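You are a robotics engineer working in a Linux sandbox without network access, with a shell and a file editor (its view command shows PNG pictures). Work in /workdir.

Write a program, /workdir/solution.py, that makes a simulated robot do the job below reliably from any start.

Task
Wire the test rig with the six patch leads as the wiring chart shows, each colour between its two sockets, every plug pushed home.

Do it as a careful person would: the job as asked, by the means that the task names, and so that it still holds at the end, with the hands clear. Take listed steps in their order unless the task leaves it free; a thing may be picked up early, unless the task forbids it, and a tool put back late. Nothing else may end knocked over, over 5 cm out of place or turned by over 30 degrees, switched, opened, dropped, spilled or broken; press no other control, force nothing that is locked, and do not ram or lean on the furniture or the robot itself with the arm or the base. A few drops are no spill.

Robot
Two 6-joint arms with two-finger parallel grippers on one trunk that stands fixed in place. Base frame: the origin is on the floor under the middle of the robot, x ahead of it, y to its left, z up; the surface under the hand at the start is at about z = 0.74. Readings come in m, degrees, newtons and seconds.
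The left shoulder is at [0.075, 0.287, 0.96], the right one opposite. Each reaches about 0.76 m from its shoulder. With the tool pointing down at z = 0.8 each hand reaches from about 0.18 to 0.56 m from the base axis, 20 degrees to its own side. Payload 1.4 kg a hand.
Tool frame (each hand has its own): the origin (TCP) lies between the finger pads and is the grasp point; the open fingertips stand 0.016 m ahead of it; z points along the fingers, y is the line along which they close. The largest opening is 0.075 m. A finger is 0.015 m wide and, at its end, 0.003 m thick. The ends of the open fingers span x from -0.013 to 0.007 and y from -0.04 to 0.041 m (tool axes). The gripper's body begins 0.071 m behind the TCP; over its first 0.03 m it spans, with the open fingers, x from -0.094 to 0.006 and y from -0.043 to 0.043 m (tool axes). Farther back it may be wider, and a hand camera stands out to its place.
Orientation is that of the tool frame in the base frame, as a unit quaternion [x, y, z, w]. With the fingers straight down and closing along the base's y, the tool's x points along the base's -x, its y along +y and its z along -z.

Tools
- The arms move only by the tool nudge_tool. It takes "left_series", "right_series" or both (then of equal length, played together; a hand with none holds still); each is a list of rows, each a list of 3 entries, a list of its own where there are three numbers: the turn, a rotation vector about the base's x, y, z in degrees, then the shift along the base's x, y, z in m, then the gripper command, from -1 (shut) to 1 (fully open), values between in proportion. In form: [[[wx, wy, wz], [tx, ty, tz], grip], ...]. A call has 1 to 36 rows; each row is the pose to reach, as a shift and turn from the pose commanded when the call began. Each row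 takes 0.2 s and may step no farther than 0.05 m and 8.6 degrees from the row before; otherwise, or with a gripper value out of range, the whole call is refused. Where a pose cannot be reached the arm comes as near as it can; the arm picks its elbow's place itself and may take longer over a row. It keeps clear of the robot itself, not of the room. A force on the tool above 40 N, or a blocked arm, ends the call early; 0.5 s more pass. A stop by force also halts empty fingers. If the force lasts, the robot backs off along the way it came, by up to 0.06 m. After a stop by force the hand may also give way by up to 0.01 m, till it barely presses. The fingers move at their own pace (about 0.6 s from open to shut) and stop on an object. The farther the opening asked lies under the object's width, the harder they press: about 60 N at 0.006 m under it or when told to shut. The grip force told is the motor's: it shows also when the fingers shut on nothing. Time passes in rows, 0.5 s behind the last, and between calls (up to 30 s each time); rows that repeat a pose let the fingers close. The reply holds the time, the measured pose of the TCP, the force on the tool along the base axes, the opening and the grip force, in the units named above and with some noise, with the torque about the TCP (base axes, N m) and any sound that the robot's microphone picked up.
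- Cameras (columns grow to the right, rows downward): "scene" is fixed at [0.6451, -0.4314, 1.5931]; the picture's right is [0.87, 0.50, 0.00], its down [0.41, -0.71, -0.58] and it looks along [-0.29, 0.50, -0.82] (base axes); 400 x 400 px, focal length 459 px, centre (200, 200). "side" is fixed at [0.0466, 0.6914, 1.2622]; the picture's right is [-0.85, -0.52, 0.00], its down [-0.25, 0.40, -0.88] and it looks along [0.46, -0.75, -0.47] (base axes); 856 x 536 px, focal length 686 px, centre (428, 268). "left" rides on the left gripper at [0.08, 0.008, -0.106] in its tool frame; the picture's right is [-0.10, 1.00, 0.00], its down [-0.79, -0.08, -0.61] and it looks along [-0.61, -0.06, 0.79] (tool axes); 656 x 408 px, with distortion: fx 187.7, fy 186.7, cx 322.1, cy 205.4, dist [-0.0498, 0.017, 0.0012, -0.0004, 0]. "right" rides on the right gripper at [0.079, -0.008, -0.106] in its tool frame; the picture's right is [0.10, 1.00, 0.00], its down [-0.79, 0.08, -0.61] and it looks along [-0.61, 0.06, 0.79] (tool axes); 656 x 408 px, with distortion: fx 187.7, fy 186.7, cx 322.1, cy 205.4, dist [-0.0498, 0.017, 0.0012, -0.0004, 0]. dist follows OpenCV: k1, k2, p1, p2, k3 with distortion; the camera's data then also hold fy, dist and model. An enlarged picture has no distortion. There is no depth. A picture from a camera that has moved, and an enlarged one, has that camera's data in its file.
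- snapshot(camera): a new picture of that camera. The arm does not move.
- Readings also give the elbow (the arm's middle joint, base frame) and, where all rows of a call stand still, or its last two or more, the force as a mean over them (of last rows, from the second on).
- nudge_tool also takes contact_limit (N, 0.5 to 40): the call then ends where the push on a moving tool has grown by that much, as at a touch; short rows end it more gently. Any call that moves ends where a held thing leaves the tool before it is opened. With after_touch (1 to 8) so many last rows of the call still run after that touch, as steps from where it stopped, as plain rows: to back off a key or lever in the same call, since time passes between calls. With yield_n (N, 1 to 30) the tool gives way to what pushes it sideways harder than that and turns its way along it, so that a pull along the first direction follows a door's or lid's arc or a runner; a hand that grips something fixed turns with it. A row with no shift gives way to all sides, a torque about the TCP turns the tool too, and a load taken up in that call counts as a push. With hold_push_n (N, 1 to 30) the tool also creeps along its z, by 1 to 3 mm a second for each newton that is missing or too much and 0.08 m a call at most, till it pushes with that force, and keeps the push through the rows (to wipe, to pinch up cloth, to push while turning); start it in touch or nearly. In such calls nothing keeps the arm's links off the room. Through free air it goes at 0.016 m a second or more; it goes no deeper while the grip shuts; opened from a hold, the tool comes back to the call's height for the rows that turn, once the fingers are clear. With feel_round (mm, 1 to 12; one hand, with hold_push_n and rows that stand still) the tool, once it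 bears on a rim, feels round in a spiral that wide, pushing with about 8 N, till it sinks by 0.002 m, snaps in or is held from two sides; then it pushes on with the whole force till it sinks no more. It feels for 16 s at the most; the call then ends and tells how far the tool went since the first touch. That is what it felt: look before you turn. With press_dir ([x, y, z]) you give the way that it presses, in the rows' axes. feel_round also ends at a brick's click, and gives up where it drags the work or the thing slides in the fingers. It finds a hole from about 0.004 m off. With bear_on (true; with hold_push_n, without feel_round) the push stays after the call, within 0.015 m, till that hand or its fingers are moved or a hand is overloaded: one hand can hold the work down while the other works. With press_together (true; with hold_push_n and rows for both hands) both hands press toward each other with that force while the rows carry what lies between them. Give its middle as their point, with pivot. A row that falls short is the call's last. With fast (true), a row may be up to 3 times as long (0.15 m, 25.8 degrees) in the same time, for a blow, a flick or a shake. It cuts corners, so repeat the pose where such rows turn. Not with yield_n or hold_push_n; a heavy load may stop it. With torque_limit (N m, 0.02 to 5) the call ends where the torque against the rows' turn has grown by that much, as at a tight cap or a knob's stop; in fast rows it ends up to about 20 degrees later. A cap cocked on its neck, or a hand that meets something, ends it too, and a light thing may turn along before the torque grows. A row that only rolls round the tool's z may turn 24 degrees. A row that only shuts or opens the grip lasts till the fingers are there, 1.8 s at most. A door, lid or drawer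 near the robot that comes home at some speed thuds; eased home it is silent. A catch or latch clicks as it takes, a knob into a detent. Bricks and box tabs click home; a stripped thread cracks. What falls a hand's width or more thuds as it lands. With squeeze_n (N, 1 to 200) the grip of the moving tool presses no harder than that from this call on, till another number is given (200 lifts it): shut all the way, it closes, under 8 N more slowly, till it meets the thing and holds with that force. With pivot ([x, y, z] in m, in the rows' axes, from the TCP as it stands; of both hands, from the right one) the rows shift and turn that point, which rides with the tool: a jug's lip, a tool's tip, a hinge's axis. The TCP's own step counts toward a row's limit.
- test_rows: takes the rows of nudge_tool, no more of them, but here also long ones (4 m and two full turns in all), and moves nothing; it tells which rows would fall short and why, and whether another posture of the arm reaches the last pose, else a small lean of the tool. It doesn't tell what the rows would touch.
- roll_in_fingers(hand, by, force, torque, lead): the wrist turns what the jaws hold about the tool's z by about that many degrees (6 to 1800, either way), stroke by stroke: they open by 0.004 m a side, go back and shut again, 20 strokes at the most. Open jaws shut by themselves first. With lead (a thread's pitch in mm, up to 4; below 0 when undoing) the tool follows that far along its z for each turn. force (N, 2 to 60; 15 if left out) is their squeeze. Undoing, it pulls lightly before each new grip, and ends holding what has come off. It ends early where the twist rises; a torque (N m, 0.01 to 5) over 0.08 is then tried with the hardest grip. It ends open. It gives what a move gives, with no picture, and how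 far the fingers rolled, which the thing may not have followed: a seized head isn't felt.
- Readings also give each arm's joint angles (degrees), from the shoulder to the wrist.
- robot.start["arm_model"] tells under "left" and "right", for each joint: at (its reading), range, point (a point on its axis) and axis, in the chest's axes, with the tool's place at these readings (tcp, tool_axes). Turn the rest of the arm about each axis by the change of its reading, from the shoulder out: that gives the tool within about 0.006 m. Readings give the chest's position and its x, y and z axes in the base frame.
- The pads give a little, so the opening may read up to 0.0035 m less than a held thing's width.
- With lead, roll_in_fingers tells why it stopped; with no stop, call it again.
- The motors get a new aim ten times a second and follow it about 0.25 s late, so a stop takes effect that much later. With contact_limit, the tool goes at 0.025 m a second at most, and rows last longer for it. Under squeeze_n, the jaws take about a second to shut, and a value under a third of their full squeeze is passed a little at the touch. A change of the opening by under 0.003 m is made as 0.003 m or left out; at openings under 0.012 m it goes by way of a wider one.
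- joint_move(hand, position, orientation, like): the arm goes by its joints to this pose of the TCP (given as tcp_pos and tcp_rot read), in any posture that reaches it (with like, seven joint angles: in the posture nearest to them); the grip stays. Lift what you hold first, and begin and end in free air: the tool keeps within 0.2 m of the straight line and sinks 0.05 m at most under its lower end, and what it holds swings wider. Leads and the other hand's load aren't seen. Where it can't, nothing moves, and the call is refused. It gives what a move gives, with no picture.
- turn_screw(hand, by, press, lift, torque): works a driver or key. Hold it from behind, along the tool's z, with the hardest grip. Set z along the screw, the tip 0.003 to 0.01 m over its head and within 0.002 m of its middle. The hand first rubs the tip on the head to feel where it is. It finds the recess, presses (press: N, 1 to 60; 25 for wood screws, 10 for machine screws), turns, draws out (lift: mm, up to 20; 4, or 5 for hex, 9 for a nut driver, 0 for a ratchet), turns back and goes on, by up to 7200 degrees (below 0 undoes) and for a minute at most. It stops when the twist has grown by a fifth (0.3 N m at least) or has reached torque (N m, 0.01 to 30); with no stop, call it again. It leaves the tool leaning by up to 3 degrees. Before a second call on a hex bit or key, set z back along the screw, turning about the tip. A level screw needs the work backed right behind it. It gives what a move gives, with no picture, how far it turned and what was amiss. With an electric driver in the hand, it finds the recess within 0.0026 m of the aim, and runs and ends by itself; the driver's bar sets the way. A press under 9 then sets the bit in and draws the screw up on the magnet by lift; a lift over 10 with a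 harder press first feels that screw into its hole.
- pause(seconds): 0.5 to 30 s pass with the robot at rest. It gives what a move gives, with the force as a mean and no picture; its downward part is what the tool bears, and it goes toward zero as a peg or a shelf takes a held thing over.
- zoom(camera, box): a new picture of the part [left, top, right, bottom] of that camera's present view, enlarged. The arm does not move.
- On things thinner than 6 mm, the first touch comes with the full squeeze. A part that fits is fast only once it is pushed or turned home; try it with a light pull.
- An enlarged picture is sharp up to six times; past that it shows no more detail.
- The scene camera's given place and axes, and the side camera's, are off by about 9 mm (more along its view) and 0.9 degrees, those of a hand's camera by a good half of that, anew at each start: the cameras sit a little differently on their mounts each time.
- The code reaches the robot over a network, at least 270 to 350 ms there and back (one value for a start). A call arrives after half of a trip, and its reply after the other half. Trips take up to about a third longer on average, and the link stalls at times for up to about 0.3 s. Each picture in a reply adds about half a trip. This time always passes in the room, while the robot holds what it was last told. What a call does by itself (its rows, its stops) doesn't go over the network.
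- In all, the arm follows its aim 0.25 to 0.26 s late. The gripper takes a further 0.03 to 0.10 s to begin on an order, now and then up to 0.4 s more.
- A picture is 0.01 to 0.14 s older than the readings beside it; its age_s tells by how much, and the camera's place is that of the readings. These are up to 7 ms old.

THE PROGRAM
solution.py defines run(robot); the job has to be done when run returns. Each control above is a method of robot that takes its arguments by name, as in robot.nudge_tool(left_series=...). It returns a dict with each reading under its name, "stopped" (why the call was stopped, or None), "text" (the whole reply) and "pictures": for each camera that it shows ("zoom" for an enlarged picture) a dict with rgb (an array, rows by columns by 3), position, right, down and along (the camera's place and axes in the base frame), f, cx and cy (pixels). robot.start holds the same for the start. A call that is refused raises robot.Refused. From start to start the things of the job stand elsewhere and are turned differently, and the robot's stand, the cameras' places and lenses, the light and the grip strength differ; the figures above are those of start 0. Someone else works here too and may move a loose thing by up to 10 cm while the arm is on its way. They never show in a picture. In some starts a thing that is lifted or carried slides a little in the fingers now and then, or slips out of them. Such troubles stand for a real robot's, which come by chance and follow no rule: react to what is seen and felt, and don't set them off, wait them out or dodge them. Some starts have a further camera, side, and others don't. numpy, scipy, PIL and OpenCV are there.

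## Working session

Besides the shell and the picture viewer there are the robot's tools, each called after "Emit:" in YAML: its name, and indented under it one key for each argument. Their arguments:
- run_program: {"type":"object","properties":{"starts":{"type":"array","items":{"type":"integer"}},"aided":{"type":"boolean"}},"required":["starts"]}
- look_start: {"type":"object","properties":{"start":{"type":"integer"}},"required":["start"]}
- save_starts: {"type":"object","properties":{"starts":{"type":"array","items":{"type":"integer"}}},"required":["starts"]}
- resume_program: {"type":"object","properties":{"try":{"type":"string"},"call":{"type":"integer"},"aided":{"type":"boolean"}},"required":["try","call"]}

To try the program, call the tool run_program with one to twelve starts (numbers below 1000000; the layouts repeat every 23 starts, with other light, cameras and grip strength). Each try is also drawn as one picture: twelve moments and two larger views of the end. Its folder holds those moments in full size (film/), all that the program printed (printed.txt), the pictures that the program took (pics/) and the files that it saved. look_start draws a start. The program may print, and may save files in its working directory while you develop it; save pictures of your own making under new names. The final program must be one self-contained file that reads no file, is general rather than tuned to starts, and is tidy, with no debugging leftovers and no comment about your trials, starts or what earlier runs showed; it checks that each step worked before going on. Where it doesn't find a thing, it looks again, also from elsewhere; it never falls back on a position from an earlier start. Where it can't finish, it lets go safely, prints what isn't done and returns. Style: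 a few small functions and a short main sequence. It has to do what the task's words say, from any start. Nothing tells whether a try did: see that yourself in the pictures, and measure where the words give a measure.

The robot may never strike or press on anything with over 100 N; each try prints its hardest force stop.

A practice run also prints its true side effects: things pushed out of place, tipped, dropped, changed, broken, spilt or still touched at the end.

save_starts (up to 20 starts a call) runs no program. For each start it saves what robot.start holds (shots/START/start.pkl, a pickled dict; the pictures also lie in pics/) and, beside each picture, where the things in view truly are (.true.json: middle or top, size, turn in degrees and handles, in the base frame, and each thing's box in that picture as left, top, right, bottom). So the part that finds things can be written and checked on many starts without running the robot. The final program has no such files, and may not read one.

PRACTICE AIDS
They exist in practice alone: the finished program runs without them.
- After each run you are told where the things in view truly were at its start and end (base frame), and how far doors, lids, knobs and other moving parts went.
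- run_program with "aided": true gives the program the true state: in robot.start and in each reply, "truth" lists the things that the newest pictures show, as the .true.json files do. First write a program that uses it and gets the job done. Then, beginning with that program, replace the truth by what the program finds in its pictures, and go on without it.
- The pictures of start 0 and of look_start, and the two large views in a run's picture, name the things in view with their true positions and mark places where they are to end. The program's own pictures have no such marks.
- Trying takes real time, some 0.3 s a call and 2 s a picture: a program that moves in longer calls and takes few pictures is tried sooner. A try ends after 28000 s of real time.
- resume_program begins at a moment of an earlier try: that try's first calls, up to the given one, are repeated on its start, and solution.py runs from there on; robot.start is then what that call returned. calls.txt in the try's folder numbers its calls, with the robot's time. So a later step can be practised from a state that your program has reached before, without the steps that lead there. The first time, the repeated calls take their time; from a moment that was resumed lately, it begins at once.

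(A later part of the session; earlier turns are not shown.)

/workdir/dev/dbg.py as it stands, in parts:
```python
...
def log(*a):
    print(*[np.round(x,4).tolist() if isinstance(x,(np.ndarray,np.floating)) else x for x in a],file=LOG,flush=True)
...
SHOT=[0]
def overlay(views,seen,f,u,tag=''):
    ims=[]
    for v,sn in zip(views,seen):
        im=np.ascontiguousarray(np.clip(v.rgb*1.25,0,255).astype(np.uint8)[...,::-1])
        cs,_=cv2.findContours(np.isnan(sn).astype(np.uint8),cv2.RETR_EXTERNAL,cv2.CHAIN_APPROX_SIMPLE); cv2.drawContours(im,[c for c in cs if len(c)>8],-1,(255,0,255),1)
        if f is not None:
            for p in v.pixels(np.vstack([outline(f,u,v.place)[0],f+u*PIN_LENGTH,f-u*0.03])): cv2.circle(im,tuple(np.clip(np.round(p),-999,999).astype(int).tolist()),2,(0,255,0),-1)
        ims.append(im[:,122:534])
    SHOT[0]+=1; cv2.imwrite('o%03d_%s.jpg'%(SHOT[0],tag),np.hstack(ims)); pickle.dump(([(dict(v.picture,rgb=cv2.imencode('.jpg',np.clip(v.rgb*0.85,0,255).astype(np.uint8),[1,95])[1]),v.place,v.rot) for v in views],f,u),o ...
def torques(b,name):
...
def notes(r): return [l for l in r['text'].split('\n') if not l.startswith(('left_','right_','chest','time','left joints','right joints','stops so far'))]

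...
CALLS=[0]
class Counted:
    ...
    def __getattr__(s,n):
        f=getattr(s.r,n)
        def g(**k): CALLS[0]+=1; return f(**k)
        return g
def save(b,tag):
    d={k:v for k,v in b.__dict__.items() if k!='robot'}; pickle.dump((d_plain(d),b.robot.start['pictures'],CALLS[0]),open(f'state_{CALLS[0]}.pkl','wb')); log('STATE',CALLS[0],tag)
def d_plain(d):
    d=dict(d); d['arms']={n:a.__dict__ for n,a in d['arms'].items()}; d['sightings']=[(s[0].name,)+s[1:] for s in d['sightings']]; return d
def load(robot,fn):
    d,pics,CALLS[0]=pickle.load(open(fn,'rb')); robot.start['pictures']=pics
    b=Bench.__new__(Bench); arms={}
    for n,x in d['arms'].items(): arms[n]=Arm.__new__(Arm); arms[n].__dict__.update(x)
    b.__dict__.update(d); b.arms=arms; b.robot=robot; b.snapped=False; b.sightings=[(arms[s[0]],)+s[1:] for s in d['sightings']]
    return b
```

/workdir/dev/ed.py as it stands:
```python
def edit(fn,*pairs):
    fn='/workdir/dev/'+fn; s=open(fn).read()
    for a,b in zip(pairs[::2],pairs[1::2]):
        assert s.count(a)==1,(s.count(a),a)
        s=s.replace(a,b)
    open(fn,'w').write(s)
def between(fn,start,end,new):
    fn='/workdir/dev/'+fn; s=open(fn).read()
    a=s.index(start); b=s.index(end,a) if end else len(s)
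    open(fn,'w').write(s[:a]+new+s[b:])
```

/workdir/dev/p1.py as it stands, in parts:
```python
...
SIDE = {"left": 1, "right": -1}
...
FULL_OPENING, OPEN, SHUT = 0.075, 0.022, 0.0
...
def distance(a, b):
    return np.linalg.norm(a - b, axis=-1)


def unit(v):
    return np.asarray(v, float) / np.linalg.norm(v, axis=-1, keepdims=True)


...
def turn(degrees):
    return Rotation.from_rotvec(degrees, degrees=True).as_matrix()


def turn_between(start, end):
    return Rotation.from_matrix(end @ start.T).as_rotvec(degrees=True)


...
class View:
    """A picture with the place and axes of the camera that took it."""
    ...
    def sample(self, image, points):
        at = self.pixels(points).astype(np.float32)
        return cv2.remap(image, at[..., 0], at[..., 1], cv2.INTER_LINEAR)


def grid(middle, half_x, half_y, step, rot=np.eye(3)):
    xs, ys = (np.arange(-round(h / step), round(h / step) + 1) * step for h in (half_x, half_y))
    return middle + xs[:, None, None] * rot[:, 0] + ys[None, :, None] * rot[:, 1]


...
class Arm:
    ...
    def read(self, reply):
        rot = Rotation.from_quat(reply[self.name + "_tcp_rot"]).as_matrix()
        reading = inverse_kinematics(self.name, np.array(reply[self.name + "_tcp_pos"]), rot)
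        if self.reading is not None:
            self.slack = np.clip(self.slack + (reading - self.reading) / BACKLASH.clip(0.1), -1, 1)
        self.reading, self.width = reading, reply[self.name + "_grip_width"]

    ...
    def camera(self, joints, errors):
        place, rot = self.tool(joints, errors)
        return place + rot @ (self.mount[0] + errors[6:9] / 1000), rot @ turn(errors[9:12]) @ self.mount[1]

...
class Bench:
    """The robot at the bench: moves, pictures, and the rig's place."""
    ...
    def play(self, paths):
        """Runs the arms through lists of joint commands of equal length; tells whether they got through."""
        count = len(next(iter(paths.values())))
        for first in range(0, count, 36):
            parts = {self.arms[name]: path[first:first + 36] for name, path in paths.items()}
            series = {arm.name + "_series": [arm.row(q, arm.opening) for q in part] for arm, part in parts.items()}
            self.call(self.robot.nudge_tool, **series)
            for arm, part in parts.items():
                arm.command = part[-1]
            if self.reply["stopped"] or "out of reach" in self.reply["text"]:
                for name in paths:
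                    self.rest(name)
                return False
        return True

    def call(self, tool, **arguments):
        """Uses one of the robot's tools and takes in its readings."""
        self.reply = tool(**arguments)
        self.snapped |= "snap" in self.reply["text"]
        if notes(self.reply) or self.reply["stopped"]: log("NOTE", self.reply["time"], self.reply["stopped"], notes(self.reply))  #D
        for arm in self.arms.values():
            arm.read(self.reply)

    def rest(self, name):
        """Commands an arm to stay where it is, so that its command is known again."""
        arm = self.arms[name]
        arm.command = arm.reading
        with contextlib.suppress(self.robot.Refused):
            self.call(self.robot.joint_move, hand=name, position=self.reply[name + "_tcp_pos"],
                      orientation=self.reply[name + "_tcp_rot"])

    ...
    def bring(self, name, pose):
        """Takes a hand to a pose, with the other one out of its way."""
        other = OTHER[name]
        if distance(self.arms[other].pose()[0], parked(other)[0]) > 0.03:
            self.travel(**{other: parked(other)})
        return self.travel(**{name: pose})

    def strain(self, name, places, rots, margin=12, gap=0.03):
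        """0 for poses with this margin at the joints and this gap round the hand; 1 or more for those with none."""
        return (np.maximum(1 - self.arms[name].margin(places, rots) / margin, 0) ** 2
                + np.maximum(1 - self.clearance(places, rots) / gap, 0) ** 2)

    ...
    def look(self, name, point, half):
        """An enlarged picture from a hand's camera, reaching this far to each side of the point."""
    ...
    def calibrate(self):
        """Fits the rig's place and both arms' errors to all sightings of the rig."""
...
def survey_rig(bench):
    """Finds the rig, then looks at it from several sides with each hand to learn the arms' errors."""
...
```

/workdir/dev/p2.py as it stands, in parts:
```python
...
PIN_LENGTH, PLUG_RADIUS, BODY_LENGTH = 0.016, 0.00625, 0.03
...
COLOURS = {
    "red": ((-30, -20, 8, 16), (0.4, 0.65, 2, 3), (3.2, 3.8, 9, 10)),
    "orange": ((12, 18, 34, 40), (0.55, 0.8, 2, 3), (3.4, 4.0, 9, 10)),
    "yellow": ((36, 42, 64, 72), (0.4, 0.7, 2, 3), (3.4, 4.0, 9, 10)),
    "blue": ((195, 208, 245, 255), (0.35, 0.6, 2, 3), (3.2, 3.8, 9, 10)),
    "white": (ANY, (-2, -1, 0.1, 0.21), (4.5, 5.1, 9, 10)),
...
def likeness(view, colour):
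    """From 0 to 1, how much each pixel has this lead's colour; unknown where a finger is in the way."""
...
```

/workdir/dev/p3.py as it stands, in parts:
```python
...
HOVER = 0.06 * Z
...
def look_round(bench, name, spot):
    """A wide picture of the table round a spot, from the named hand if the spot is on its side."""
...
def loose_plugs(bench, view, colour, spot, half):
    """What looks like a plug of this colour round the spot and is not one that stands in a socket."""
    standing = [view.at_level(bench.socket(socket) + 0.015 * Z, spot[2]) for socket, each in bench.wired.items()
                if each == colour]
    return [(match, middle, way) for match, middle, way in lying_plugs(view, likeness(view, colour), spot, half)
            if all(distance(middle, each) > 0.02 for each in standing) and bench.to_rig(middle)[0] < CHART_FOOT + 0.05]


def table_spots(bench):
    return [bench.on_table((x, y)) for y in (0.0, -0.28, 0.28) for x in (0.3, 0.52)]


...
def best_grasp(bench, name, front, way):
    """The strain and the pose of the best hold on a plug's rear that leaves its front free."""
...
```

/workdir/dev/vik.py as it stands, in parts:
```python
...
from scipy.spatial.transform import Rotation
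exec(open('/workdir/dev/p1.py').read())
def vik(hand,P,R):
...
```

View /workdir/v/a.png

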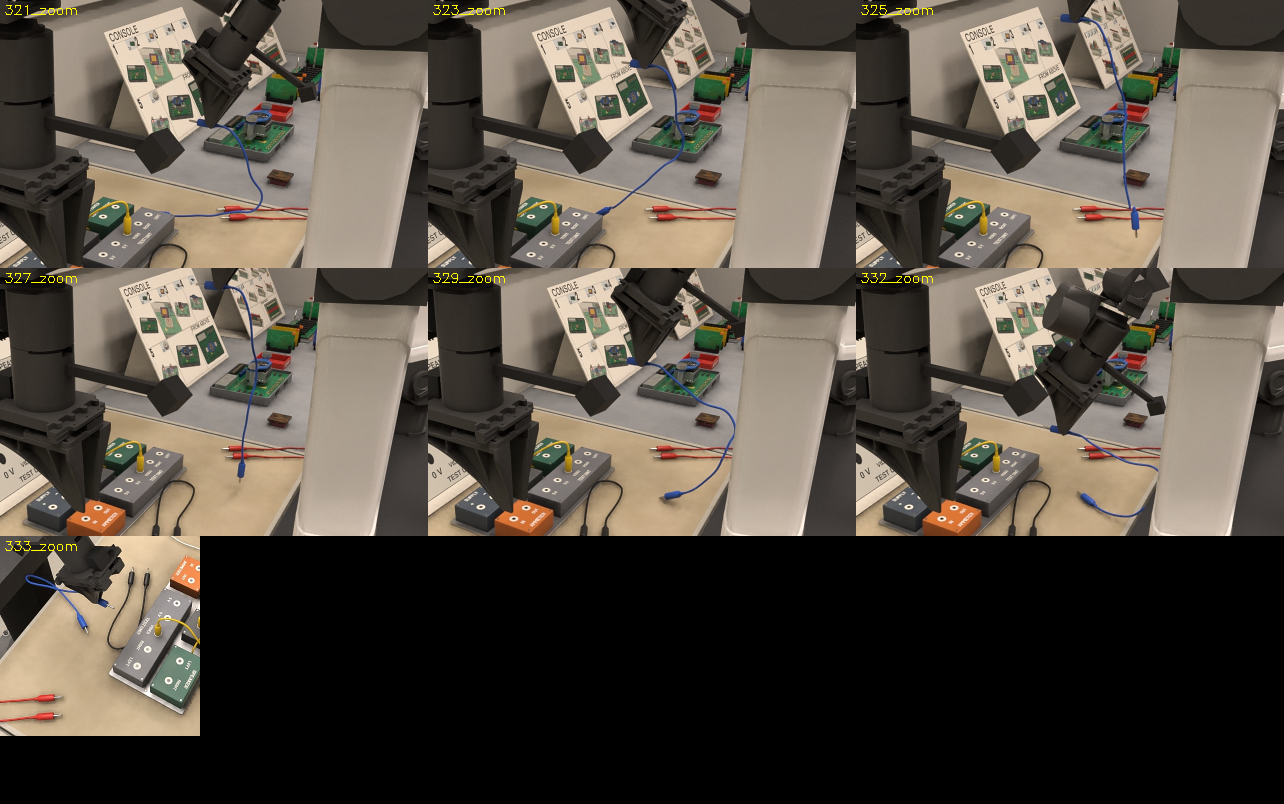

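```bash
cd /workdir && python3 - <<'EOF'
import sys; sys.path.insert(0,'/workdir/dev')
from ed import *
edit('dbg.py',
"""pickle.dump(([(dict(v.picture,rgb=cv2.imencode('.jpg',np.clip(v.rgb*0.85,0,255).astype(np.uint8),[1,95])[1]),v.place,v.rot) for v in views],f,u),open('o%03d.pkl'%SHOT[0],'wb'))""",
"""dump('o%03d.pkl'%SHOT[0],views,f,u,dict(colour=tag))
TRUTH={}
def dump(fn,views,f=None,u=None,extra={}):
    pickle.dump(([(dict(v.picture,rgb=cv2.imencode('.jpg',np.clip(v.rgb*0.85,0,255).astype(np.uint8),[1,95])[1]),v.place,v.rot,v.fingers) for v in views],f,u,dict(extra,truth=TRUTH.get('last'))),open(fn,'wb'))
PLAYS=[]""",
"""        def g(**k): CALLS[0]+=1; return f(**k)
""","""        def g(**k):
            CALLS[0]+=1; r=f(**k)
            if r.get('pictures'): TRUTH['last']=r.get('truth')
            return r
""")
edit('p1.py',"""            self.call(self.robot.nudge_tool, **series)
""","""            before = {arm: (arm.command, arm.reading) for arm in parts}  #D
            self.call(self.robot.nudge_tool, **series)
            for arm, part in parts.items(): PLAYS.append((arm.name, *before[arm], np.array(part), arm.reading, self.reply[arm.name + "_force"], self.reply[arm.name + "_ft_torque"], bool(notes(self.reply))))  #D
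""")
EOF
cat > dev/e18.py <<'EOF'


def run(robot):
    robot=Counted(robot); np.set_printoptions(suppress=True,precision=3,linewidth=200,legacy='1.25')
    b=Bench(robot); log('calib',survey_rig(b),b.rig,len(b.sightings),b.reply['time'],[np.median(a.casts,axis=0) for a in b.arms.values()])
    save(b,'calibrated'); found={c:[] for c in COLOURS}
    for k,spot in enumerate(table_spots(b)):
        view=look_round(b,'left' if spot[1]>0 else 'right',spot); dump(f'w{k}.pkl',[view],spot,None,dict(rig=b.rig))
        for c in COLOURS:
            found[c]+=[x for x in loose_plugs(b,view,c,spot,0.2)[:3] if all(distance(x[1],y[1])>0.015 for y in found[c])]
    for c in ('red','blue','yellow','black','white','orange'):
        for match,middle,way in sorted(found[c],key=lambda x:-x[0])[:1]:
            name=min(SIDE,key=lambda h:best_grasp(b,h,middle+BODY_LENGTH/2*way,way)[0]); arm=b.arms[name]; arm.opening=OPEN
            cost,(place,rot)=best_grasp(b,name,middle+BODY_LENGTH/2*way,way); log(c,match,middle,way,name,cost)
            if cost>3: continue
            asides=place+HOVER+np.outer((0.07,-0.07),rot[:,1]); views=[]
            for vp in (asides[b.strain(name,asides,np.array([rot,rot]),30,0.06).argmin()],place+HOVER):
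                b.bring(name,(vp,rot)); views.append(b.look(name,middle,0.055))
            dump(f'c_{c}.pkl',views,middle,way,dict(rig=b.rig,colour=c))
    pickle.dump(PLAYS,open('plays.pkl','wb'))
EOF
dev/mk.sh dev/p1.py dev/p2.py dev/p3.py dev/p4.py dev/dbg.py dev/e18.py
```

```text
(no output)
```

Emit:
run_program:
  starts: [24,28,35,38,39,42,53,56]
  aided: true

```text
start 24: the program ran to its end; ended at 145 s after 75 calls; force stops 0; side effects: none; picture: runs/023_start24/film.png
truly, at the start (base frame, m): red patch lead middle [0.48, -0.157, 0.742]; red plug middle [0.589, -0.165, 0.746], turned 91.0 degrees; red plug middle [0.588, -0.131, 0.746], turned 91.0 degrees; orange patch lead middle [0.534, 0.357, 0.742]; orange plug middle [0.644, 0.344, 0.746], turned 92.0 degrees; orange plug middle [0.642, 0.378, 0.746], turned 92.0 degrees; black patch lead middle [0.413, 0.111, 0.742]; black plug middle [0.399, 0.221, 0.746], turned -164.0 degrees; black plug middle [0.366, 0.212, 0.746], turned -164.0 degrees; yellow patch lead middle [0.363, 0.05, 0.742]; yellow plug middle [0.33, -0.056, 0.746], turned -9.0 degrees; yellow plug middle [0.363, -0.061, 0.746], turned -9.0 degrees; white patch lead middle [0.415, 0.306, 0.742]; white plug middle [0.525, 0.292, 0.746], turned 92.0 degrees; white plug middle [0.524, 0.326, 0.746], turned 92.0 degrees; blue patch lead middle [0.334, -0.092, 0.742]
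truly, at the end (base frame, m): red patch lead middle [0.48, -0.157, 0.742]; red plug middle [0.589, -0.165, 0.746], turned 91.0 degrees; red plug middle [0.588, -0.131, 0.746], turned 91.0 degrees; orange patch lead middle [0.534, 0.357, 0.742]; orange plug middle [0.644, 0.344, 0.746], turned 92.0 degrees; orange plug middle [0.642, 0.378, 0.746], turned 92.0 degrees; black patch lead middle [0.413, 0.111, 0.742]; black plug middle [0.399, 0.221, 0.746], turned -164.0 degrees; black plug middle [0.366, 0.212, 0.746], turned -164.0 degrees; yellow patch lead middle [0.363, 0.05, 0.742]; yellow plug middle [0.33, -0.056, 0.746], turned -9.0 degrees; yellow plug middle [0.363, -0.061, 0.746], turned -9.0 degrees; white patch lead middle [0.415, 0.306, 0.742]; white plug middle [0.525, 0.292, 0.746], turned 92.0 degrees; white plug middle [0.524, 0.326, 0.746], turned 92.0 degrees; blue patch lead middle [0.334, -0.092, 0.742]

start 28: the program ran to its end; ended at 134 s after 73 calls; force stops 0; side effects: none; picture: runs/023_start28/film.png
truly, at the start (base frame, m): red patch lead middle [0.442, -0.323, 0.742]; red plug middle [0.546, -0.359, 0.746], turned 80.0 degrees; red plug middle [0.552, -0.325, 0.746], turned 80.0 degrees; orange patch lead middle [0.515, 0.232, 0.742]; orange plug middle [0.618, 0.192, 0.746], turned 78.0 degrees; orange plug middle [0.625, 0.225, 0.746], turned 78.0 degrees; black patch lead middle [0.413, -0.158, 0.742]; black plug middle [0.394, -0.048, 0.746], turned -160.0 degrees; black plug middle [0.362, -0.06, 0.746], turned -160.0 degrees; yellow patch lead middle [0.324, -0.095, 0.742]; yellow plug middle [0.296, -0.202, 0.746], turned -6.0 degrees; yellow plug middle [0.329, -0.205, 0.746], turned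 -6.0 degrees; white patch lead middle [0.411, 0.204, 0.742]; white plug middle [0.504, 0.144, 0.746], turned 66.0 degrees; white plug middle [0.518, 0.175, 0.746], turned 66.0 degrees; blue patch lead middle [0.313, -0.257, 0.742]
truly, at the end (base frame, m): red patch lead middle [0.442, -0.323, 0.742]; red plug middle [0.546, -0.359, 0.746], turned 80.0 degrees; red plug middle [0.552, -0.325, 0.746], turned 80.0 degrees; orange patch lead middle [0.515, 0.232, 0.742]; orange plug middle [0.618, 0.192, 0.746], turned 78.0 degrees; orange plug middle [0.625, 0.225, 0.746], turned 78.0 degrees; black patch lead middle [0.413, -0.158, 0.742]; black plug middle [0.394, -0.048, 0.746], turned -160.0 degrees; black plug middle [0.362, -0.06, 0.746], turned -160.0 degrees; yellow patch lead middle [0.324, -0.095, 0.742]; yellow plug middle [0.296, -0.202, 0.746], turned -6.0 degrees; yellow plug middle [0.329, -0.205, 0.746], turned -6.0 degrees; white patch lead middle [0.411, 0.204, 0.742]; white plug middle [0.504, 0.144, 0.746], turned 66.0 degrees; white plug middle [0.518, 0.175, 0.746], turned 66.0 degrees; blue patch lead middle [0.313, -0.257, 0.742]

start 35: the program ran to its end; ended at 139 s after 73 calls; force stops 0; side effects: none; picture: runs/023_start35/film.png
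truly, at the start (base frame, m): red patch lead middle [0.371, -0.367, 0.742]; red plug middle [0.48, -0.35, 0.746], turned 108.0 degrees; red plug middle [0.47, -0.318, 0.746], turned 108.0 degrees; orange patch lead middle [0.448, 0.224, 0.742]; orange plug middle [0.538, 0.159, 0.746], turned 63.0 degrees; orange plug middle [0.553, 0.189, 0.746], turned 63.0 degrees; black patch lead middle [0.268, -0.043, 0.742]; black plug middle [0.298, 0.058, 0.746], turned 162.0 degrees; black plug middle [0.266, 0.069, 0.746], turned 162.0 degrees; yellow patch lead middle [0.217, -0.02, 0.742]; yellow plug middle [0.213, -0.131, 0.746], turned 7.0 degrees; yellow plug middle [0.246, -0.127, 0.746], turned 7.0 degrees; white patch lead middle [0.338, 0.115, 0.742]; white plug middle [0.443, 0.15, 0.746], turned 117.0 degrees; white plug middle [0.428, 0.18, 0.746], turned 117.0 degrees; blue patch lead middle [0.307, -0.236, 0.742]
truly, at the end (base frame, m): red patch lead middle [0.371, -0.367, 0.742]; red plug middle [0.48, -0.35, 0.746], turned 108.0 degrees; red plug middle [0.47, -0.318, 0.746], turned 108.0 degrees; orange patch lead middle [0.448, 0.224, 0.742]; orange plug middle [0.538, 0.159, 0.746], turned 63.0 degrees; orange plug middle [0.553, 0.189, 0.746], turned 63.0 degrees; black patch lead middle [0.268, -0.043, 0.742]; black plug middle [0.298, 0.058, 0.746], turned 162.0 degrees; black plug middle [0.266, 0.069, 0.746], turned 162.0 degrees; yellow patch lead middle [0.217, -0.02, 0.742]; yellow plug middle [0.213, -0.131, 0.746], turned 7.0 degrees; yellow plug middle [0.246, -0.127, 0.746], turned 7.0 degrees; white patch lead middle [0.338, 0.115, 0.742]; white plug middle [0.443, 0.15, 0.746], turned 117.0 degrees; white plug middle [0.428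, 0.18, 0.746], turned 117.0 degrees; blue patch lead middle [0.307, -0.236, 0.742]

start 38: the program ran to its end; ended at 156 s after 76 calls; force stops 0; side effects: none; picture: runs/023_start38/film.png
truly, at the start (base frame, m): red patch lead middle [0.412, -0.252, 0.742]; red plug middle [0.522, -0.244, 0.746], turned 103.0 degrees; red plug middle [0.514, -0.211, 0.746], turned 103.0 degrees; orange patch lead middle [0.388, 0.3, 0.742]; orange plug middle [0.497, 0.282, 0.746], turned 89.0 degrees; orange plug middle [0.498, 0.316, 0.746], turned 89.0 degrees; black patch lead middle [0.258, -0.027, 0.742]; black plug middle [0.309, 0.067, 0.746], turned 151.0 degrees; black plug middle [0.279, 0.083, 0.746], turned 151.0 degrees; yellow patch lead middle [0.206, 0.009, 0.742]; yellow plug middle [0.185, -0.1, 0.746], turned -2.0 degrees; yellow plug middle [0.219, -0.101, 0.746], turned -2.0 degrees; white patch lead middle [0.302, 0.256, 0.742]; white plug middle [0.412, 0.241, 0.746], turned 91.0 degrees; white plug middle [0.411, 0.27, 0.746], turned 89.0 degrees; blue patch lead middle [0.255, -0.182, 0.742]
truly, at the end (base frame, m): red patch lead middle [0.412, -0.252, 0.742]; red plug middle [0.522, -0.244, 0.746], turned 103.0 degrees; red plug middle [0.514, -0.211, 0.746], turned 103.0 degrees; orange patch lead middle [0.388, 0.3, 0.742]; orange plug middle [0.497, 0.282, 0.746], turned 89.0 degrees; orange plug middle [0.498, 0.316, 0.746], turned 89.0 degrees; black patch lead middle [0.258, -0.027, 0.742]; black plug middle [0.309, 0.067, 0.746], turned 151.0 degrees; black plug middle [0.279, 0.083, 0.746], turned 151.0 degrees; yellow patch lead middle [0.206, 0.009, 0.742]; yellow plug middle [0.185, -0.1, 0.746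], turned -2.0 degrees; yellow plug middle [0.219, -0.101, 0.746], turned -2.0 degrees; white patch lead middle [0.302, 0.256, 0.742]; white plug middle [0.412, 0.241, 0.746], turned 91.0 degrees; white plug middle [0.411, 0.27, 0.746], turned 89.0 degrees; blue patch lead middle [0.255, -0.182, 0.742]

start 39: the program ran to its end; ended at 140 s after 73 calls; force stops 0; side effects: none; picture: runs/023_start39/film.png
truly, at the start (base frame, m): red patch lead middle [0.479, -0.187, 0.742]; red plug middle [0.586, -0.212, 0.746], turned 86.0 degrees; red plug middle [0.589, -0.178, 0.746], turned 86.0 degrees; orange patch lead middle [0.318, 0.425, 0.742]; orange plug middle [0.4, 0.349, 0.746], turned 56.0 degrees; orange plug middle [0.419, 0.377, 0.746], turned 56.0 degrees; black patch lead middle [0.418, 0.129, 0.744]; black plug middle [0.416, 0.239, 0.746], turned -166.0 degrees; black plug middle [0.383, 0.231, 0.746], turned -166.0 degrees; yellow patch lead middle [0.378, 0.053, 0.742]; yellow plug middle [0.3, -0.026, 0.746], turned -36.0 degrees; yellow plug middle [0.328, -0.046, 0.746], turned -36.0 degrees; white patch lead middle [0.423, 0.333, 0.742]; white plug middle [0.521, 0.316, 0.746], turned 70.0 degrees; white plug middle [0.533, 0.348, 0.746], turned 70.0 degrees; blue patch lead middle [0.286, -0.107, 0.742]
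truly, at the end (base frame, m): red patch lead middle [0.479, -0.187, 0.742]; red plug middle [0.586, -0.212, 0.746], turned 86.0 degrees; red plug middle [0.589, -0.178, 0.746], turned 86.0 degrees; orange patch lead middle [0.318, 0.425, 0.742]; orange plug middle [0.4, 0.349, 0.746], turned 56.0 degrees; orange plug middle [0.419, 0.377, 0.746], turned 56.0 degrees; black patch lead middle [0.418, 0.129, 0.744]; black plug middle [0.416, 0.239, 0.746], turned -166.0 degrees; black plug middle [0.383, 0.231, 0.746], turned -166.0 degrees; yellow patch lead middle [0.378, 0.053, 0.742]; yellow plug middle [0.3, -0.026, 0.746], turned -36.0 degrees; yellow plug middle [0.328, -0.046, 0.746], turned -36.0 degrees; white patch lead middle [0.423, 0.333, 0.742]; white plug middle [0.521, 0.316, 0.746], turned 70.0 degrees; white plug middle [0.533, 0.348, 0.746], turned 70.0 degrees; blue patch lead middle [0.286, -0.107, 0.742]

start 42: the program ran to its end; ended at 142 s after 73 calls; force stops 0; side effects: none; picture: runs/023_start42/film.png
truly, at the start (base frame, m): red patch lead middle [0.4, -0.299, 0.742]; red plug middle [0.51, -0.307, 0.746], turned 95.0 degrees; red plug middle [0.508, -0.273, 0.746], turned 95.0 degrees; orange patch lead middle [0.282, 0.283, 0.743]; orange plug middle [0.387, 0.247, 0.746], turned 79.0 degrees; orange plug middle [0.393, 0.28, 0.746], turned 80.0 degrees; black patch lead middle [0.317, -0.077, 0.743]; black plug middle [0.321, 0.034, 0.746], turned -173.0 degrees; black plug middle [0.287, 0.029, 0.746], turned -172.0 degrees; yellow patch lead middle [0.274, -0.016, 0.742]; yellow plug middle [0.222, -0.113, 0.746], turned -20.0 degrees; yellow plug middle [0.254, -0.124, 0.746], turned -20.0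 degrees; white patch lead middle [0.36, 0.245, 0.742]; white plug middle [0.46, 0.197, 0.746], turned 73.0 degrees; white plug middle [0.469, 0.23, 0.746], turned 73.0 degrees; blue patch lead middle [0.319, -0.251, 0.742]
truly, at the end (base frame, m): red patch lead middle [0.4, -0.299, 0.742]; red plug middle [0.51, -0.307, 0.746], turned 95.0 degrees; red plug middle [0.508, -0.273, 0.746], turned 95.0 degrees; orange patch lead middle [0.282, 0.283, 0.743]; orange plug middle [0.387, 0.247, 0.746], turned 79.0 degrees; orange plug middle [0.393, 0.28, 0.746], turned 80.0 degrees; black patch lead middle [0.317, -0.077, 0.743]; black plug middle [0.321, 0.034, 0.746], turned -173.0 degrees; black plug middle [0.287, 0.029, 0.746], turned -172.0 degrees; yellow patch lead middle [0.274, -0.016, 0.742]; yellow plug middle [0.222, -0.113, 0.746], turned -20.0 degrees; yellow plug middle [0.254, -0.124, 0.746], turned -20.0 degrees; white patch lead middle [0.36, 0.245, 0.742]; white plug middle [0.46, 0.197, 0.746], turned 73.0 degrees; white plug middle [0.469, 0.23, 0.746], turned 73.0 degrees; blue patch lead middle [0.319, -0.251, 0.742]

start 53: the program ran to its end; ended at 131 s after 69 calls; force stops 0; side effects: none; picture: runs/023_start53/film.png
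truly, at the start (base frame, m): red patch lead middle [0.376, -0.383, 0.742]; red plug middle [0.483, -0.408, 0.746], turned 85.0 degrees; red plug middle [0.486, -0.374, 0.746], turned 85.0 degrees; orange patch lead middle [0.414, 0.135, 0.742]; orange plug middle [0.522, 0.161, 0.746], turned 113.0 degrees; orange plug middle [0.509, 0.192, 0.746], turned 113.0 degrees; black patch lead middle [0.409, -0.147, 0.742]; black plug middle [0.401, -0.037, 0.746], turned -167.0 degrees; black plug middle [0.368, -0.045, 0.746], turned -167.0 degrees; yellow patch lead middle [0.314, -0.134, 0.742]; yellow plug middle [0.325, -0.244, 0.746], turned 15.0 degrees; yellow plug middle [0.358, -0.235, 0.746], turned 15.0 degrees; white patch lead middle [0.305, 0.071, 0.742]; white plug middle [0.407, 0.028, 0.746], turned 76.0 degrees; white plug middle [0.415, 0.061, 0.746], turned 76.0 degrees; blue patch lead middle [0.373, -0.299, 0.742]
truly, at the end (base frame, m): red patch lead middle [0.376, -0.383, 0.742]; red plug middle [0.483, -0.408, 0.746], turned 85.0 degrees; red plug middle [0.486, -0.374, 0.746], turned 85.0 degrees; orange patch lead middle [0.414, 0.135, 0.742]; orange plug middle [0.522, 0.161, 0.746], turned 113.0 degrees; orange plug middle [0.509, 0.192, 0.746], turned 113.0 degrees; black patch lead middle [0.409, -0.147, 0.742]; black plug middle [0.401, -0.037, 0.746], turned -167.0 degrees; black plug middle [0.368, -0.045, 0.746], turned -167.0 degrees; yellow patch lead middle [0.314, -0.134, 0.742]; yellow plug middle [0.325, -0.244, 0.746], turned 15.0 degrees; yellow plug middle [0.358, -0.235, 0.746], turned 15.0 degrees; white patch lead middle [0.305, 0.071, 0.742]; white plug middle [0.407, 0.028, 0.746], turned 76.0 degrees; white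 plug middle [0.415, 0.061, 0.746], turned 76.0 degrees; blue patch lead middle [0.373, -0.299, 0.742]

start 56: the program ran to its end; ended at 138 s after 73 calls; force stops 0; side effects: none; picture: runs/023_start56/film.png
truly, at the start (base frame, m): red patch lead middle [0.434, -0.213, 0.742]; red plug middle [0.54, -0.243, 0.746], turned 83.0 degrees; red plug middle [0.544, -0.209, 0.746], turned 84.0 degrees; orange patch lead middle [0.335, 0.343, 0.742]; orange plug middle [0.434, 0.294, 0.746], turned 73.0 degrees; orange plug middle [0.445, 0.326, 0.746], turned 73.0 degrees; black patch lead middle [0.344, -0.08, 0.744]; black plug middle [0.37, 0.027, 0.746], turned 175.0 degrees; black plug middle [0.336, 0.03, 0.746], turned 175.0 degrees; yellow patch lead middle [0.327, 0.018, 0.742]; yellow plug middle [0.258, -0.068, 0.746], turned -30.0 degrees; yellow plug middle [0.288, -0.085, 0.746], turned -30.0 degrees; white patch lead middle [0.239, 0.19, 0.742]; white plug middle [0.349, 0.18, 0.746], turned 94.0 degrees; white plug middle [0.347, 0.214, 0.746], turned 94.0 degrees; blue patch lead middle [0.361, -0.162, 0.743]
truly, at the end (base frame, m): red patch lead middle [0.434, -0.213, 0.742]; red plug middle [0.54, -0.243, 0.746], turned 83.0 degrees; red plug middle [0.544, -0.209, 0.746], turned 84.0 degrees; orange patch lead middle [0.335, 0.343, 0.742]; orange plug middle [0.434, 0.294, 0.746], turned 73.0 degrees; orange plug middle [0.445, 0.326, 0.746], turned 73.0 degrees; black patch lead middle [0.344, -0.08, 0.744]; black plug middle [0.37, 0.027, 0.746], turned 175.0 degrees; black plug middle [0.336, 0.03, 0.746], turned 175.0 degrees; yellow patch lead middle [0.327, 0.018, 0.742]; yellow plug middle [0.258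, -0.068, 0.746], turned -30.0 degrees; yellow plug middle [0.288, -0.085, 0.746], turned -30.0 degrees; white patch lead middle [0.239, 0.19, 0.742]; white plug middle [0.349, 0.18, 0.746], turned 94.0 degrees; white plug middle [0.347, 0.214, 0.746], turned 94.0 degrees; blue patch lead middle [0.361, -0.162, 0.743]
```

```bash
cd /workdir; for d in runs/023_*; do echo $d; cut -c1-170 $d/log.txt | grep -v STATE; done
```

```text
runs/023_start24
calib 1.6 [0.4956, 0.0619, 0.775, 2.2472] 14 60.9 [array([0.998, 1.   , 0.969]), array([0.966, 1.   , 0.979])]
red 0.8360000252723694 [0.588, -0.106, 0.7452] [1.0, 0.0, 0.0] right 0.075
blue 0.8938000202178955 [0.435, -0.112, 0.7452] [0.9848, -0.1736, 0.0] left 0.075
yellow 0.8396999835968018 [0.332, -0.032, 0.7452] [-0.1736, -0.9848, -0.0] right 0.0
black 0.7462999820709229 [0.39, 0.231, 0.7452] [-0.342, 0.9397, 0.0] left 0.0
white 0.7860000133514404 [0.507, 0.314, 0.7452] [1.0, 0.0, 0.0] left 0.075
orange 0.7782999873161316 [0.621, 0.404, 0.7452] [1.0, 0.0, 0.0] left 0.1452
runs/023_start28
calib 0.7982 [0.4916, -0.1123, 0.7771, -0.1253] 16 65.2 [array([0.973, 1.   , 0.981]), array([0.949, 1.   , 0.979])]
red 0.8741999864578247 [0.539, -0.326, 0.7473] [0.9848, -0.1736, 0.0] right 0.075
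blue 0.7540000081062317 [0.408, -0.242, 0.7473] [1.0, 0.0, 0.0] right 0.075
yellow 0.73580002784729 [0.325, -0.198, 0.7473] [0.0, 1.0, 0.0] right 0.0
black 0.7423999905586243 [0.359, -0.068, 0.7473] [-0.342, 0.9397, 0.0] right 0.0
white 0.6607000231742859 [0.425, -0.388, 0.7473] [-1.0, 0.0, 0.0] right 0.0
orange 0.8072999715805054 [0.615, 0.225, 0.7473] [0.9848, -0.1736, 0.0] left 0.0875
runs/023_start35
calib 0.7903 [0.3888, -0.1211, 0.7767, -1.5672] 16 65.2 [array([0.988, 1.   , 0.967]), array([0.985, 1.   , 0.984])]
red 0.8327999711036682 [0.448, -0.331, 0.747] [0.9397, 0.342, 0.0] right 0.075
blue 0.821399986743927 [0.384, -0.294, 0.747] [0.9397, -0.342, 0.0] right 0.075
yellow 0.8255000114440918 [0.203, -0.129, 0.747] [-0.0, -1.0, -0.0] right 0.0089
black 0.7448999881744385 [0.441, 0.018, 0.747] [-0.0, -1.0, -0.0] right 1.1285
white 0.8144999742507935 [0.422, 0.168, 0.747] [0.866, 0.5, 0.0] left 0.075
orange 0.6636999845504761 [0.53, 0.148, 0.747] [0.866, -0.5, 0.0] left 2.4542
runs/023_start38
calib 0.7168 [0.3991, -0.0165, 0.7752, -1.3914] 16 67.6 [array([0.964, 1.   , 0.984]), array([0.984, 1.   , 0.997])]
red 0.8780999779701233 [0.511, -0.255, 0.7454] [0.9848, 0.1736, 0.0] right 0.084
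blue 0.8672000169754028 [0.354, -0.165, 0.7454] [1.0, 0.0, 0.0] left 0.0757
yellow 0.8468999862670898 [0.185, -0.094, 0.7454] [-0.0, -1.0, -0.0] right 0.8889
NOTE 131.7 None ["right hand out of reach, approached as far as the arm can: row 2 (row 2: the arm would meet the robot's body; short by 0.016 m and 0.0 degrees)"]
black 0.7512000203132629 [0.445, 0.021, 0.7454] [-0.0, -1.0, -0.0] left 1.1296
white 0.8391000032424927 [0.411, 0.263, 0.7454] [-1.0, 0.0, 0.0] left 0.0
orange 0.791700005531311 [0.5, 0.308, 0.7454] [1.0, 0.0, 0.0] left 0.075
runs/023_start39
calib 0.8925 [0.5036, 0.0326, 0.7766, -1.2671] 14 62.5 [array([1.023, 1.   , 0.972]), array([1.041, 1.   , 0.957])]
red 0.8144000172615051 [0.582, -0.222, 0.7468] [1.0, 0.0, 0.0] right 0.075
blue 0.8574000000953674 [0.393, -0.105, 0.7468] [0.9848, 0.1736, 0.0] left 0.0441
yellow 0.8585000038146973 [0.311, -0.021, 0.7468] [-0.6428, -0.766, -0.0] left 0.0
black 0.6934999823570251 [0.556, 0.164, 0.7468] [-0.0, -1.0, -0.0] left 1.0306
white 0.8371000289916992 [0.528, 0.311, 0.7468] [0.9397, -0.342, 0.0] left 0.075
orange 0.6152999997138977 [0.405, 0.349, 0.7468] [0.866, -0.5, 0.0] left 0.075
runs/023_start42
calib 0.8576 [0.3995, -0.0522, 0.7759, 1.2549] 16 66.7 [array([0.962, 1.   , 0.997]), array([0.972, 1.   , 0.991])]
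red 0.8339999914169312 [0.511, -0.297, 0.7462] [0.9848, 0.1736, 0.0] right 0.075
blue 0.8377000093460083 [0.428, -0.256, 0.7462] [1.0, 0.0, 0.0] right 0.075
yellow 0.8741000294685364 [0.227, -0.102, 0.7462] [-0.342, -0.9397, -0.0] right 0.0125
black 0.7297999858856201 [0.444, 0.024, 0.7462] [0.0, 1.0, 0.0] left 1.0306
white 0.807699978351593 [0.459, 0.24, 0.7462] [0.9397, -0.342, 0.0] left 0.075
orange 0.7615000009536743 [0.38, 0.288, 0.7462] [0.9848, -0.1736, 0.0] left 0.075
runs/023_start53
calib 0.779 [0.4988, -0.1575, 0.7762, 0.0466] 16 67.5 [array([1.018, 1.   , 0.95 ]), array([1.037, 1.   , 0.943])]
red 0.8039000034332275 [0.476, -0.405, 0.7465] [0.9848, -0.1736, 0.0] right 0.075
blue 0.8040000200271606 [0.477, -0.291, 0.7465] [0.9848, -0.1736, 0.0] right 0.1686
yellow 0.6717000007629395 [0.355, -0.225, 0.7465] [0.1736, -0.9848, 0.0] right 0.0
black 0.7444000244140625 [0.556, -0.02, 0.7465] [-0.0, -1.0, -0.0] right 3.1136
white 0.7024999856948853 [0.41, 0.066, 0.7465] [0.9848, -0.1736, 0.0] left 0.075
orange 0.6700000166893005 [0.516, 0.16, 0.7465] [0.9397, 0.342, 0.0] left 0.075
runs/023_start56
calib 0.9974 [0.4629, -0.0115, 0.7747, -0.14] 16 65.4 [array([1.034, 1.   , 0.919]), array([1.052, 1.   , 0.906])]
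red 0.8417999744415283 [0.549, -0.245, 0.7449] [0.9848, -0.1736, 0.0] right 0.075
blue 0.8608999848365784 [0.48, -0.16, 0.7449] [0.9848, -0.1736, 0.0] right 0.075
yellow 0.8916000127792358 [0.277, -0.062, 0.7449] [-0.5, -0.866, -0.0] right 0.0
black 0.6614999771118164 [0.51, 0.121, 0.7449] [-0.0, -1.0, -0.0] left 1.0471
white 0.8343999981880188 [0.356, 0.212, 0.7449] [1.0, 0.0, 0.0] left 0.075
orange 0.8080999851226807 [0.453, 0.327, 0.7449] [0.9397, -0.342, 0.0] left 0.075
```

```bash
cd /workdir && cat > dev/lo.py <<'EOF'
import pickle,os,glob,sys
os.chdir('/tmp')
exec(open('/workdir/dev/p1.py').read()+open('/workdir/dev/p2.py').read()+open('/workdir/dev/p3.py').read()+open('/workdir/dev/p4.py').read()+open('/workdir/dev/dbg.py').read())
np.set_printoptions(suppress=True,precision=3,linewidth=200,legacy='1.25')
def overlay(*a): pass
def log(*a): pass
class R0: start={}
def bench_of(fn): return load(R0(),fn)
def lo(fn):
    d=pickle.load(open(fn,'rb')); vs,f,u=d[:3]; out=[]
    for pic,p,r,*rest in vs:
        pic=dict(pic,rgb=cv2.imdecode(pic['rgb'],1).astype(np.float32)/0.85); v=View(pic,p,r); v.fingers=rest[0] if rest else []; out.append(v)
    return out,f,u,(d[3] if len(d)>3 else {})
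def strip(v,f,u,colour,step=0.0002):
    aside=unit(np.cross(u,v.place-f)); pts=grid(f-0.012*u,0.04,0.012,step,np.column_stack([u,aside,aside]))
    a=np.clip(v.sample(v.rgb,pts),0,255).astype(np.uint8)[...,::-1]; b=np.repeat((np.nan_to_num(v.sample(likeness(v,colour),pts))*255).astype(np.uint8)[...,None],3,2)
    for im in (a,b):
        for k in (-1,1): im[::4,round(60+k*PLUG_RADIUS/step)]=(0,255,0)
        im[260,::4]=(0,255,0)
    return np.hstack([a,b])
EOF
cat > dev/t14.py <<'EOF'
exec(open('/workdir/dev/lo.py').read())
for s in sys.argv[1:]:
    b=bench_of(glob.glob(f'/workdir/runs/{s}/state_*.pkl')[0]); rr=turn(b.rig[3]*Z); print(s,b.rig)
    for a in b.arms.values(): print(a.errors.round(1))
    for arm,j,sp,sr in b.sightings:
        p,r=arm.camera(j,arm.errors); print(arm.name,((p+0.13*r[:,2]-(sp+0.13*sr[:,2])@rr.T-b.rig[:3])*1000).round(1),turn_between(rr@sr,r).round(2))
EOF
python3 dev/t14.py 023_start24 023_start56
```

```text
023_start24 [0.496 0.062 0.775 2.247]
[ 2.2 -0.4  0.3  2.5  1.2  6.4  4.6  4.1 -8.3 -0.1  0.3  0.3  0.1 -2.4 -0.   0.1 -0.   0. ]
[ 1.8  0.6 -0.2 -2.5  0.7  1.7 -0.9  0.9 -1.   0.4 -0.5  0.1 -0.1  2.4  0.2  0.1 -1.   0. ]
left [-0.2  0.2 -0.1] [-0.06 -0.11 -0.08]
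left [-0.1  0.2  0.5] [-0.04  0.07  0.01]
left [ 0.   0.3 -0. ] [ 0.    0.   -0.01]
left [-0.2 -0.5 -0. ] [ 0.05  0.01 -0.  ]
left [ 0.  -0.2 -0.1] [ 0.03  0.06 -0.01]
left [ 0.4  0.  -0.2] [ 0.   -0.06  0.04]
right [ -6.1  -6.4 -21.3] [-2.78  2.78  0.06]
right [ 0.  -0.1  0. ] [-0.05  0.06 -0.06]
right [0.2 0.2 0.3] [-0.01 -0.08  0.01]
right [ 0.4 -0.1  0.1] [-0.03  0.03  0.05]
right [-0.1  0.1 -0.2] [ 0.09 -0.02  0.02]
right [-0.3 -0.1  0.1] [-0.02  0.12  0.02]
right [ 0.1 -0.   0. ] [-0.01 -0.09 -0.07]
right [ 0.   0.3 -0.2] [ 0.06 -0.03 -0.  ]
023_start56 [ 0.463 -0.012  0.775 -0.14 ]
[-0.1  0.6 -0.1 -3.5 -0.9  1.9  4.9 -2.3  6.3 -0.2  0.2  0.1 -0.   1.2  0.4 -0.1 -1.4 -0. ]
[-0.4  0.7 -0.3 -2.9  0.7 -0.4 -4.2  3.   3.5 -0.4 -0.5 -0.1  0.  -1.2 -0.2 -0.2 -1.3 -0. ]
left [-0.8  0.4  0.1] [-0.08 -0.14  0.01]
left [0.2 0.2 0.2] [-0.    0.08  0.11]
left [ 0.2 -0.1 -0. ] [ 0.07  0.01 -0.1 ]
left [-0.2 -0.2 -0.2] [0.03 0.16 0.01]
left [ 0.9 -0.9  0.2] [-0.2   0.   -0.04]
left [-0.1 -0.3 -0.2] [ 0.12 -0.02  0.01]
left [-0.3  0.5 -0. ] [-0.08 -0.   -0.01]
left [ 0.2  0.1 -0.2] [ 0.12 -0.04  0.06]
right [-0.3 -0.1 -0.1] [ 0.05 -0.09  0.06]
right [-0.1 -0.2  0.6] [-0.    0.01 -0.02]
right [-0.3 -0.4 -1.4] [-0.09  0.2  -0.07]
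right [0.4 0.4 0. ] [0.01 0.09 0.08]
right [-0.5  0.   0.2] [-0.05  0.12  0.06]
right [0.  0.1 0. ] [ 0.03 -0.14 -0.  ]
right [1.  0.5 0.3] [ 0.43 -0.1  -0.03]
right [ 0.1 -0.2 -0.3] [-0.08  0.01  0.03]
```

```bash
cd /workdir && cat > dev/t15.py <<'EOF'
exec(open('/workdir/dev/lo.py').read())
b=bench_of(glob.glob(f'/workdir/runs/023_start24/state_*.pkl')[0])
del b.sightings[6]
for a in b.arms.values(): a.errors*=0
b.rig=np.array([0.5,0.03,0.776,0]); print(b.calibrate(),b.rig)
for a in b.arms.values(): print(a.errors.round(1))
# friction data
rows=[]
for d in sorted(glob.glob('/workdir/runs/023_*')):
    P=pickle.load(open(d+'/plays.pkl','rb'))
    for hand in SIDE:
        out=[]
        for j in range(6):
            pos=[];neg=[]
            for name,c0,r0,path,r1,F,T,note in P:
                if name!=hand or note: continue
                full=np.vstack([c0,path])[:,j]; dl=np.diff(full)
                if len(dl)<2 or abs(full[-1]-full[-3])<1.0 or dl[-1]*dl[-2]<=0: continue
                (pos if dl[-1]>0 else neg).append(path[-1][j]-r1[j])
            out.append(f'{np.mean(pos):5.2f}({np.std(pos):.2f}) {np.mean(neg):5.2f}({np.std(neg):.2f})')
        print(d[-2:],hand[0],' | '.join(out))
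EOF
python3 dev/t15.py 2>&1 | grep -v -i warn
```

```text
0.804454545587298 [0.496 0.062 0.775 2.286]
[ 2.2 -0.5  0.2  2.6  1.2  6.4  4.6  4.1 -8.4 -0.1  0.3  0.3  0.1 -2.2  0.   0.1 -0.   0. ]
[ 1.9  0.6 -0.4 -2.3  0.7  1.7 -0.7  0.9 -0.7  0.4 -0.5  0.1 -0.1  2.2  0.   0.1 -1.   0. ]
24 l  0.31(0.13) -0.18(0.07) |  0.80(0.32) -0.60(0.44) |  0.23(0.47) -0.88(0.65) |  0.81(0.33) -0.28(0.38) |  0.41(0.08) -0.50(0.21) |  0.33(0.15) -0.49(0.16)
24 r  0.29(0.11) -0.30(0.14) |  1.39(1.10) -0.79(0.22) |  0.65(0.24) -1.55(2.33) |  0.66(0.85) -0.44(0.46) |  0.48(0.13) -0.46(0.22) |  0.48(0.09) -0.43(0.21)
28 l  0.26(0.10) -0.08(0.21) |  0.98(0.47) -0.70(0.34) |  0.57(0.34) -1.14(0.90) |  0.73(0.65) -0.61(0.36) |  0.52(0.23) -0.32(0.29) |  0.49(0.23) -0.20(0.33)
28 r  0.31(0.26) -0.20(0.22) |  0.56(0.29) -1.03(0.19) |  0.62(0.33) -0.44(0.57) |  0.50(0.40) -0.81(0.27) |  0.45(0.26) -0.48(0.23) |  0.49(0.25) -0.41(0.22)
35 l  0.42(0.06) -0.39(0.27) |  0.83(0.24) -0.56(0.16) |  0.49(0.38) -0.73(0.33) |  0.53(0.21) -0.71(0.39) |  0.51(0.10) -0.44(0.12) |  0.57(0.16) -0.60(0.29)
35 r  0.26(0.18) -0.36(0.17) |  0.40(0.40) -0.66(0.30) |  0.51(0.26)  0.06(1.13) |  0.55(0.22) -0.64(0.23) |  0.48(0.18) -0.38(0.20) |  0.32(0.26) -0.54(0.25)
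38 l  0.35(0.16) -0.25(0.07) |  0.85(0.21) -0.55(0.14) |  0.38(0.27) -0.90(0.34) |  0.58(0.15) -0.41(0.29) |  0.49(0.17) -0.59(0.12) |  0.61(0.22) -0.45(0.17)
38 r  0.15(0.11) -0.25(0.07) |  0.76(0.21) -0.70(0.09) |  0.39(0.23) -0.81(0.25) |  0.36(0.20) -0.41(0.30) |  0.39(0.19) -0.43(0.12) |  0.33(0.19) -0.45(0.17)
39 l  0.37(0.22) -0.22(0.22) |  0.93(0.36) -0.76(0.25) |  0.51(0.23) -0.95(0.59) |  0.43(0.26) -0.36(0.35) |  0.40(0.26) -0.64(0.16) |  0.46(0.19) -0.35(0.18)
39 r  0.20(0.15) -0.34(0.21) |  1.13(0.42) -0.80(0.23) |  0.39(0.36) -1.41(0.82) |  0.78(0.55) -0.43(0.33) |  0.59(0.18) -0.58(0.11) |  0.18(0.14) -0.54(0.19)
42 l  0.27(0.14) -0.17(0.20) |  0.68(0.17) -0.85(0.27) |  0.72(0.42) -0.43(0.33) |  0.23(0.29) -0.62(0.35) |  0.41(0.24) -0.43(0.17) |  0.36(0.24) -0.41(0.33)
42 r  0.14(0.07) -0.19(0.23) |  0.67(0.19) -0.51(0.19) |  0.63(0.21) -0.69(0.21) |  0.27(0.20) -0.63(0.28) |  0.57(0.11) -0.54(0.26) |  0.38(0.26) -0.44(0.19)
53 l  0.30(0.16) -0.25(0.30) |  0.98(0.55) -0.73(0.03) |  0.40(0.28) -1.04(0.94) |  0.48(0.52) -0.09(0.60) |  0.46(0.16) -0.36(0.23) |  0.39(0.24) -0.43(0.26)
53 r  0.34(0.08) -0.29(0.15) |  0.80(0.27) -0.76(0.22) |  0.70(0.27) -0.89(0.30) |  0.60(0.26) -0.75(0.31) |  0.63(0.20) -0.50(0.22) |  0.36(0.18) -0.50(0.26)
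56 l  0.33(0.28) -0.32(0.22) |  0.87(0.32) -0.54(0.29) |  0.51(0.39) -0.86(0.57) |  0.33(0.24) -0.46(0.45) |  0.50(0.21) -0.61(0.31) |  0.49(0.30) -0.44(0.21)
56 r  0.27(0.11) -0.26(0.15) |  0.83(0.44) -0.74(0.36) |  0.66(0.39) -0.69(0.59) |  0.41(0.14) -0.74(0.28) |  0.60(0.19) -0.66(0.05) |  0.41(0.13) -0.42(0.14)
```

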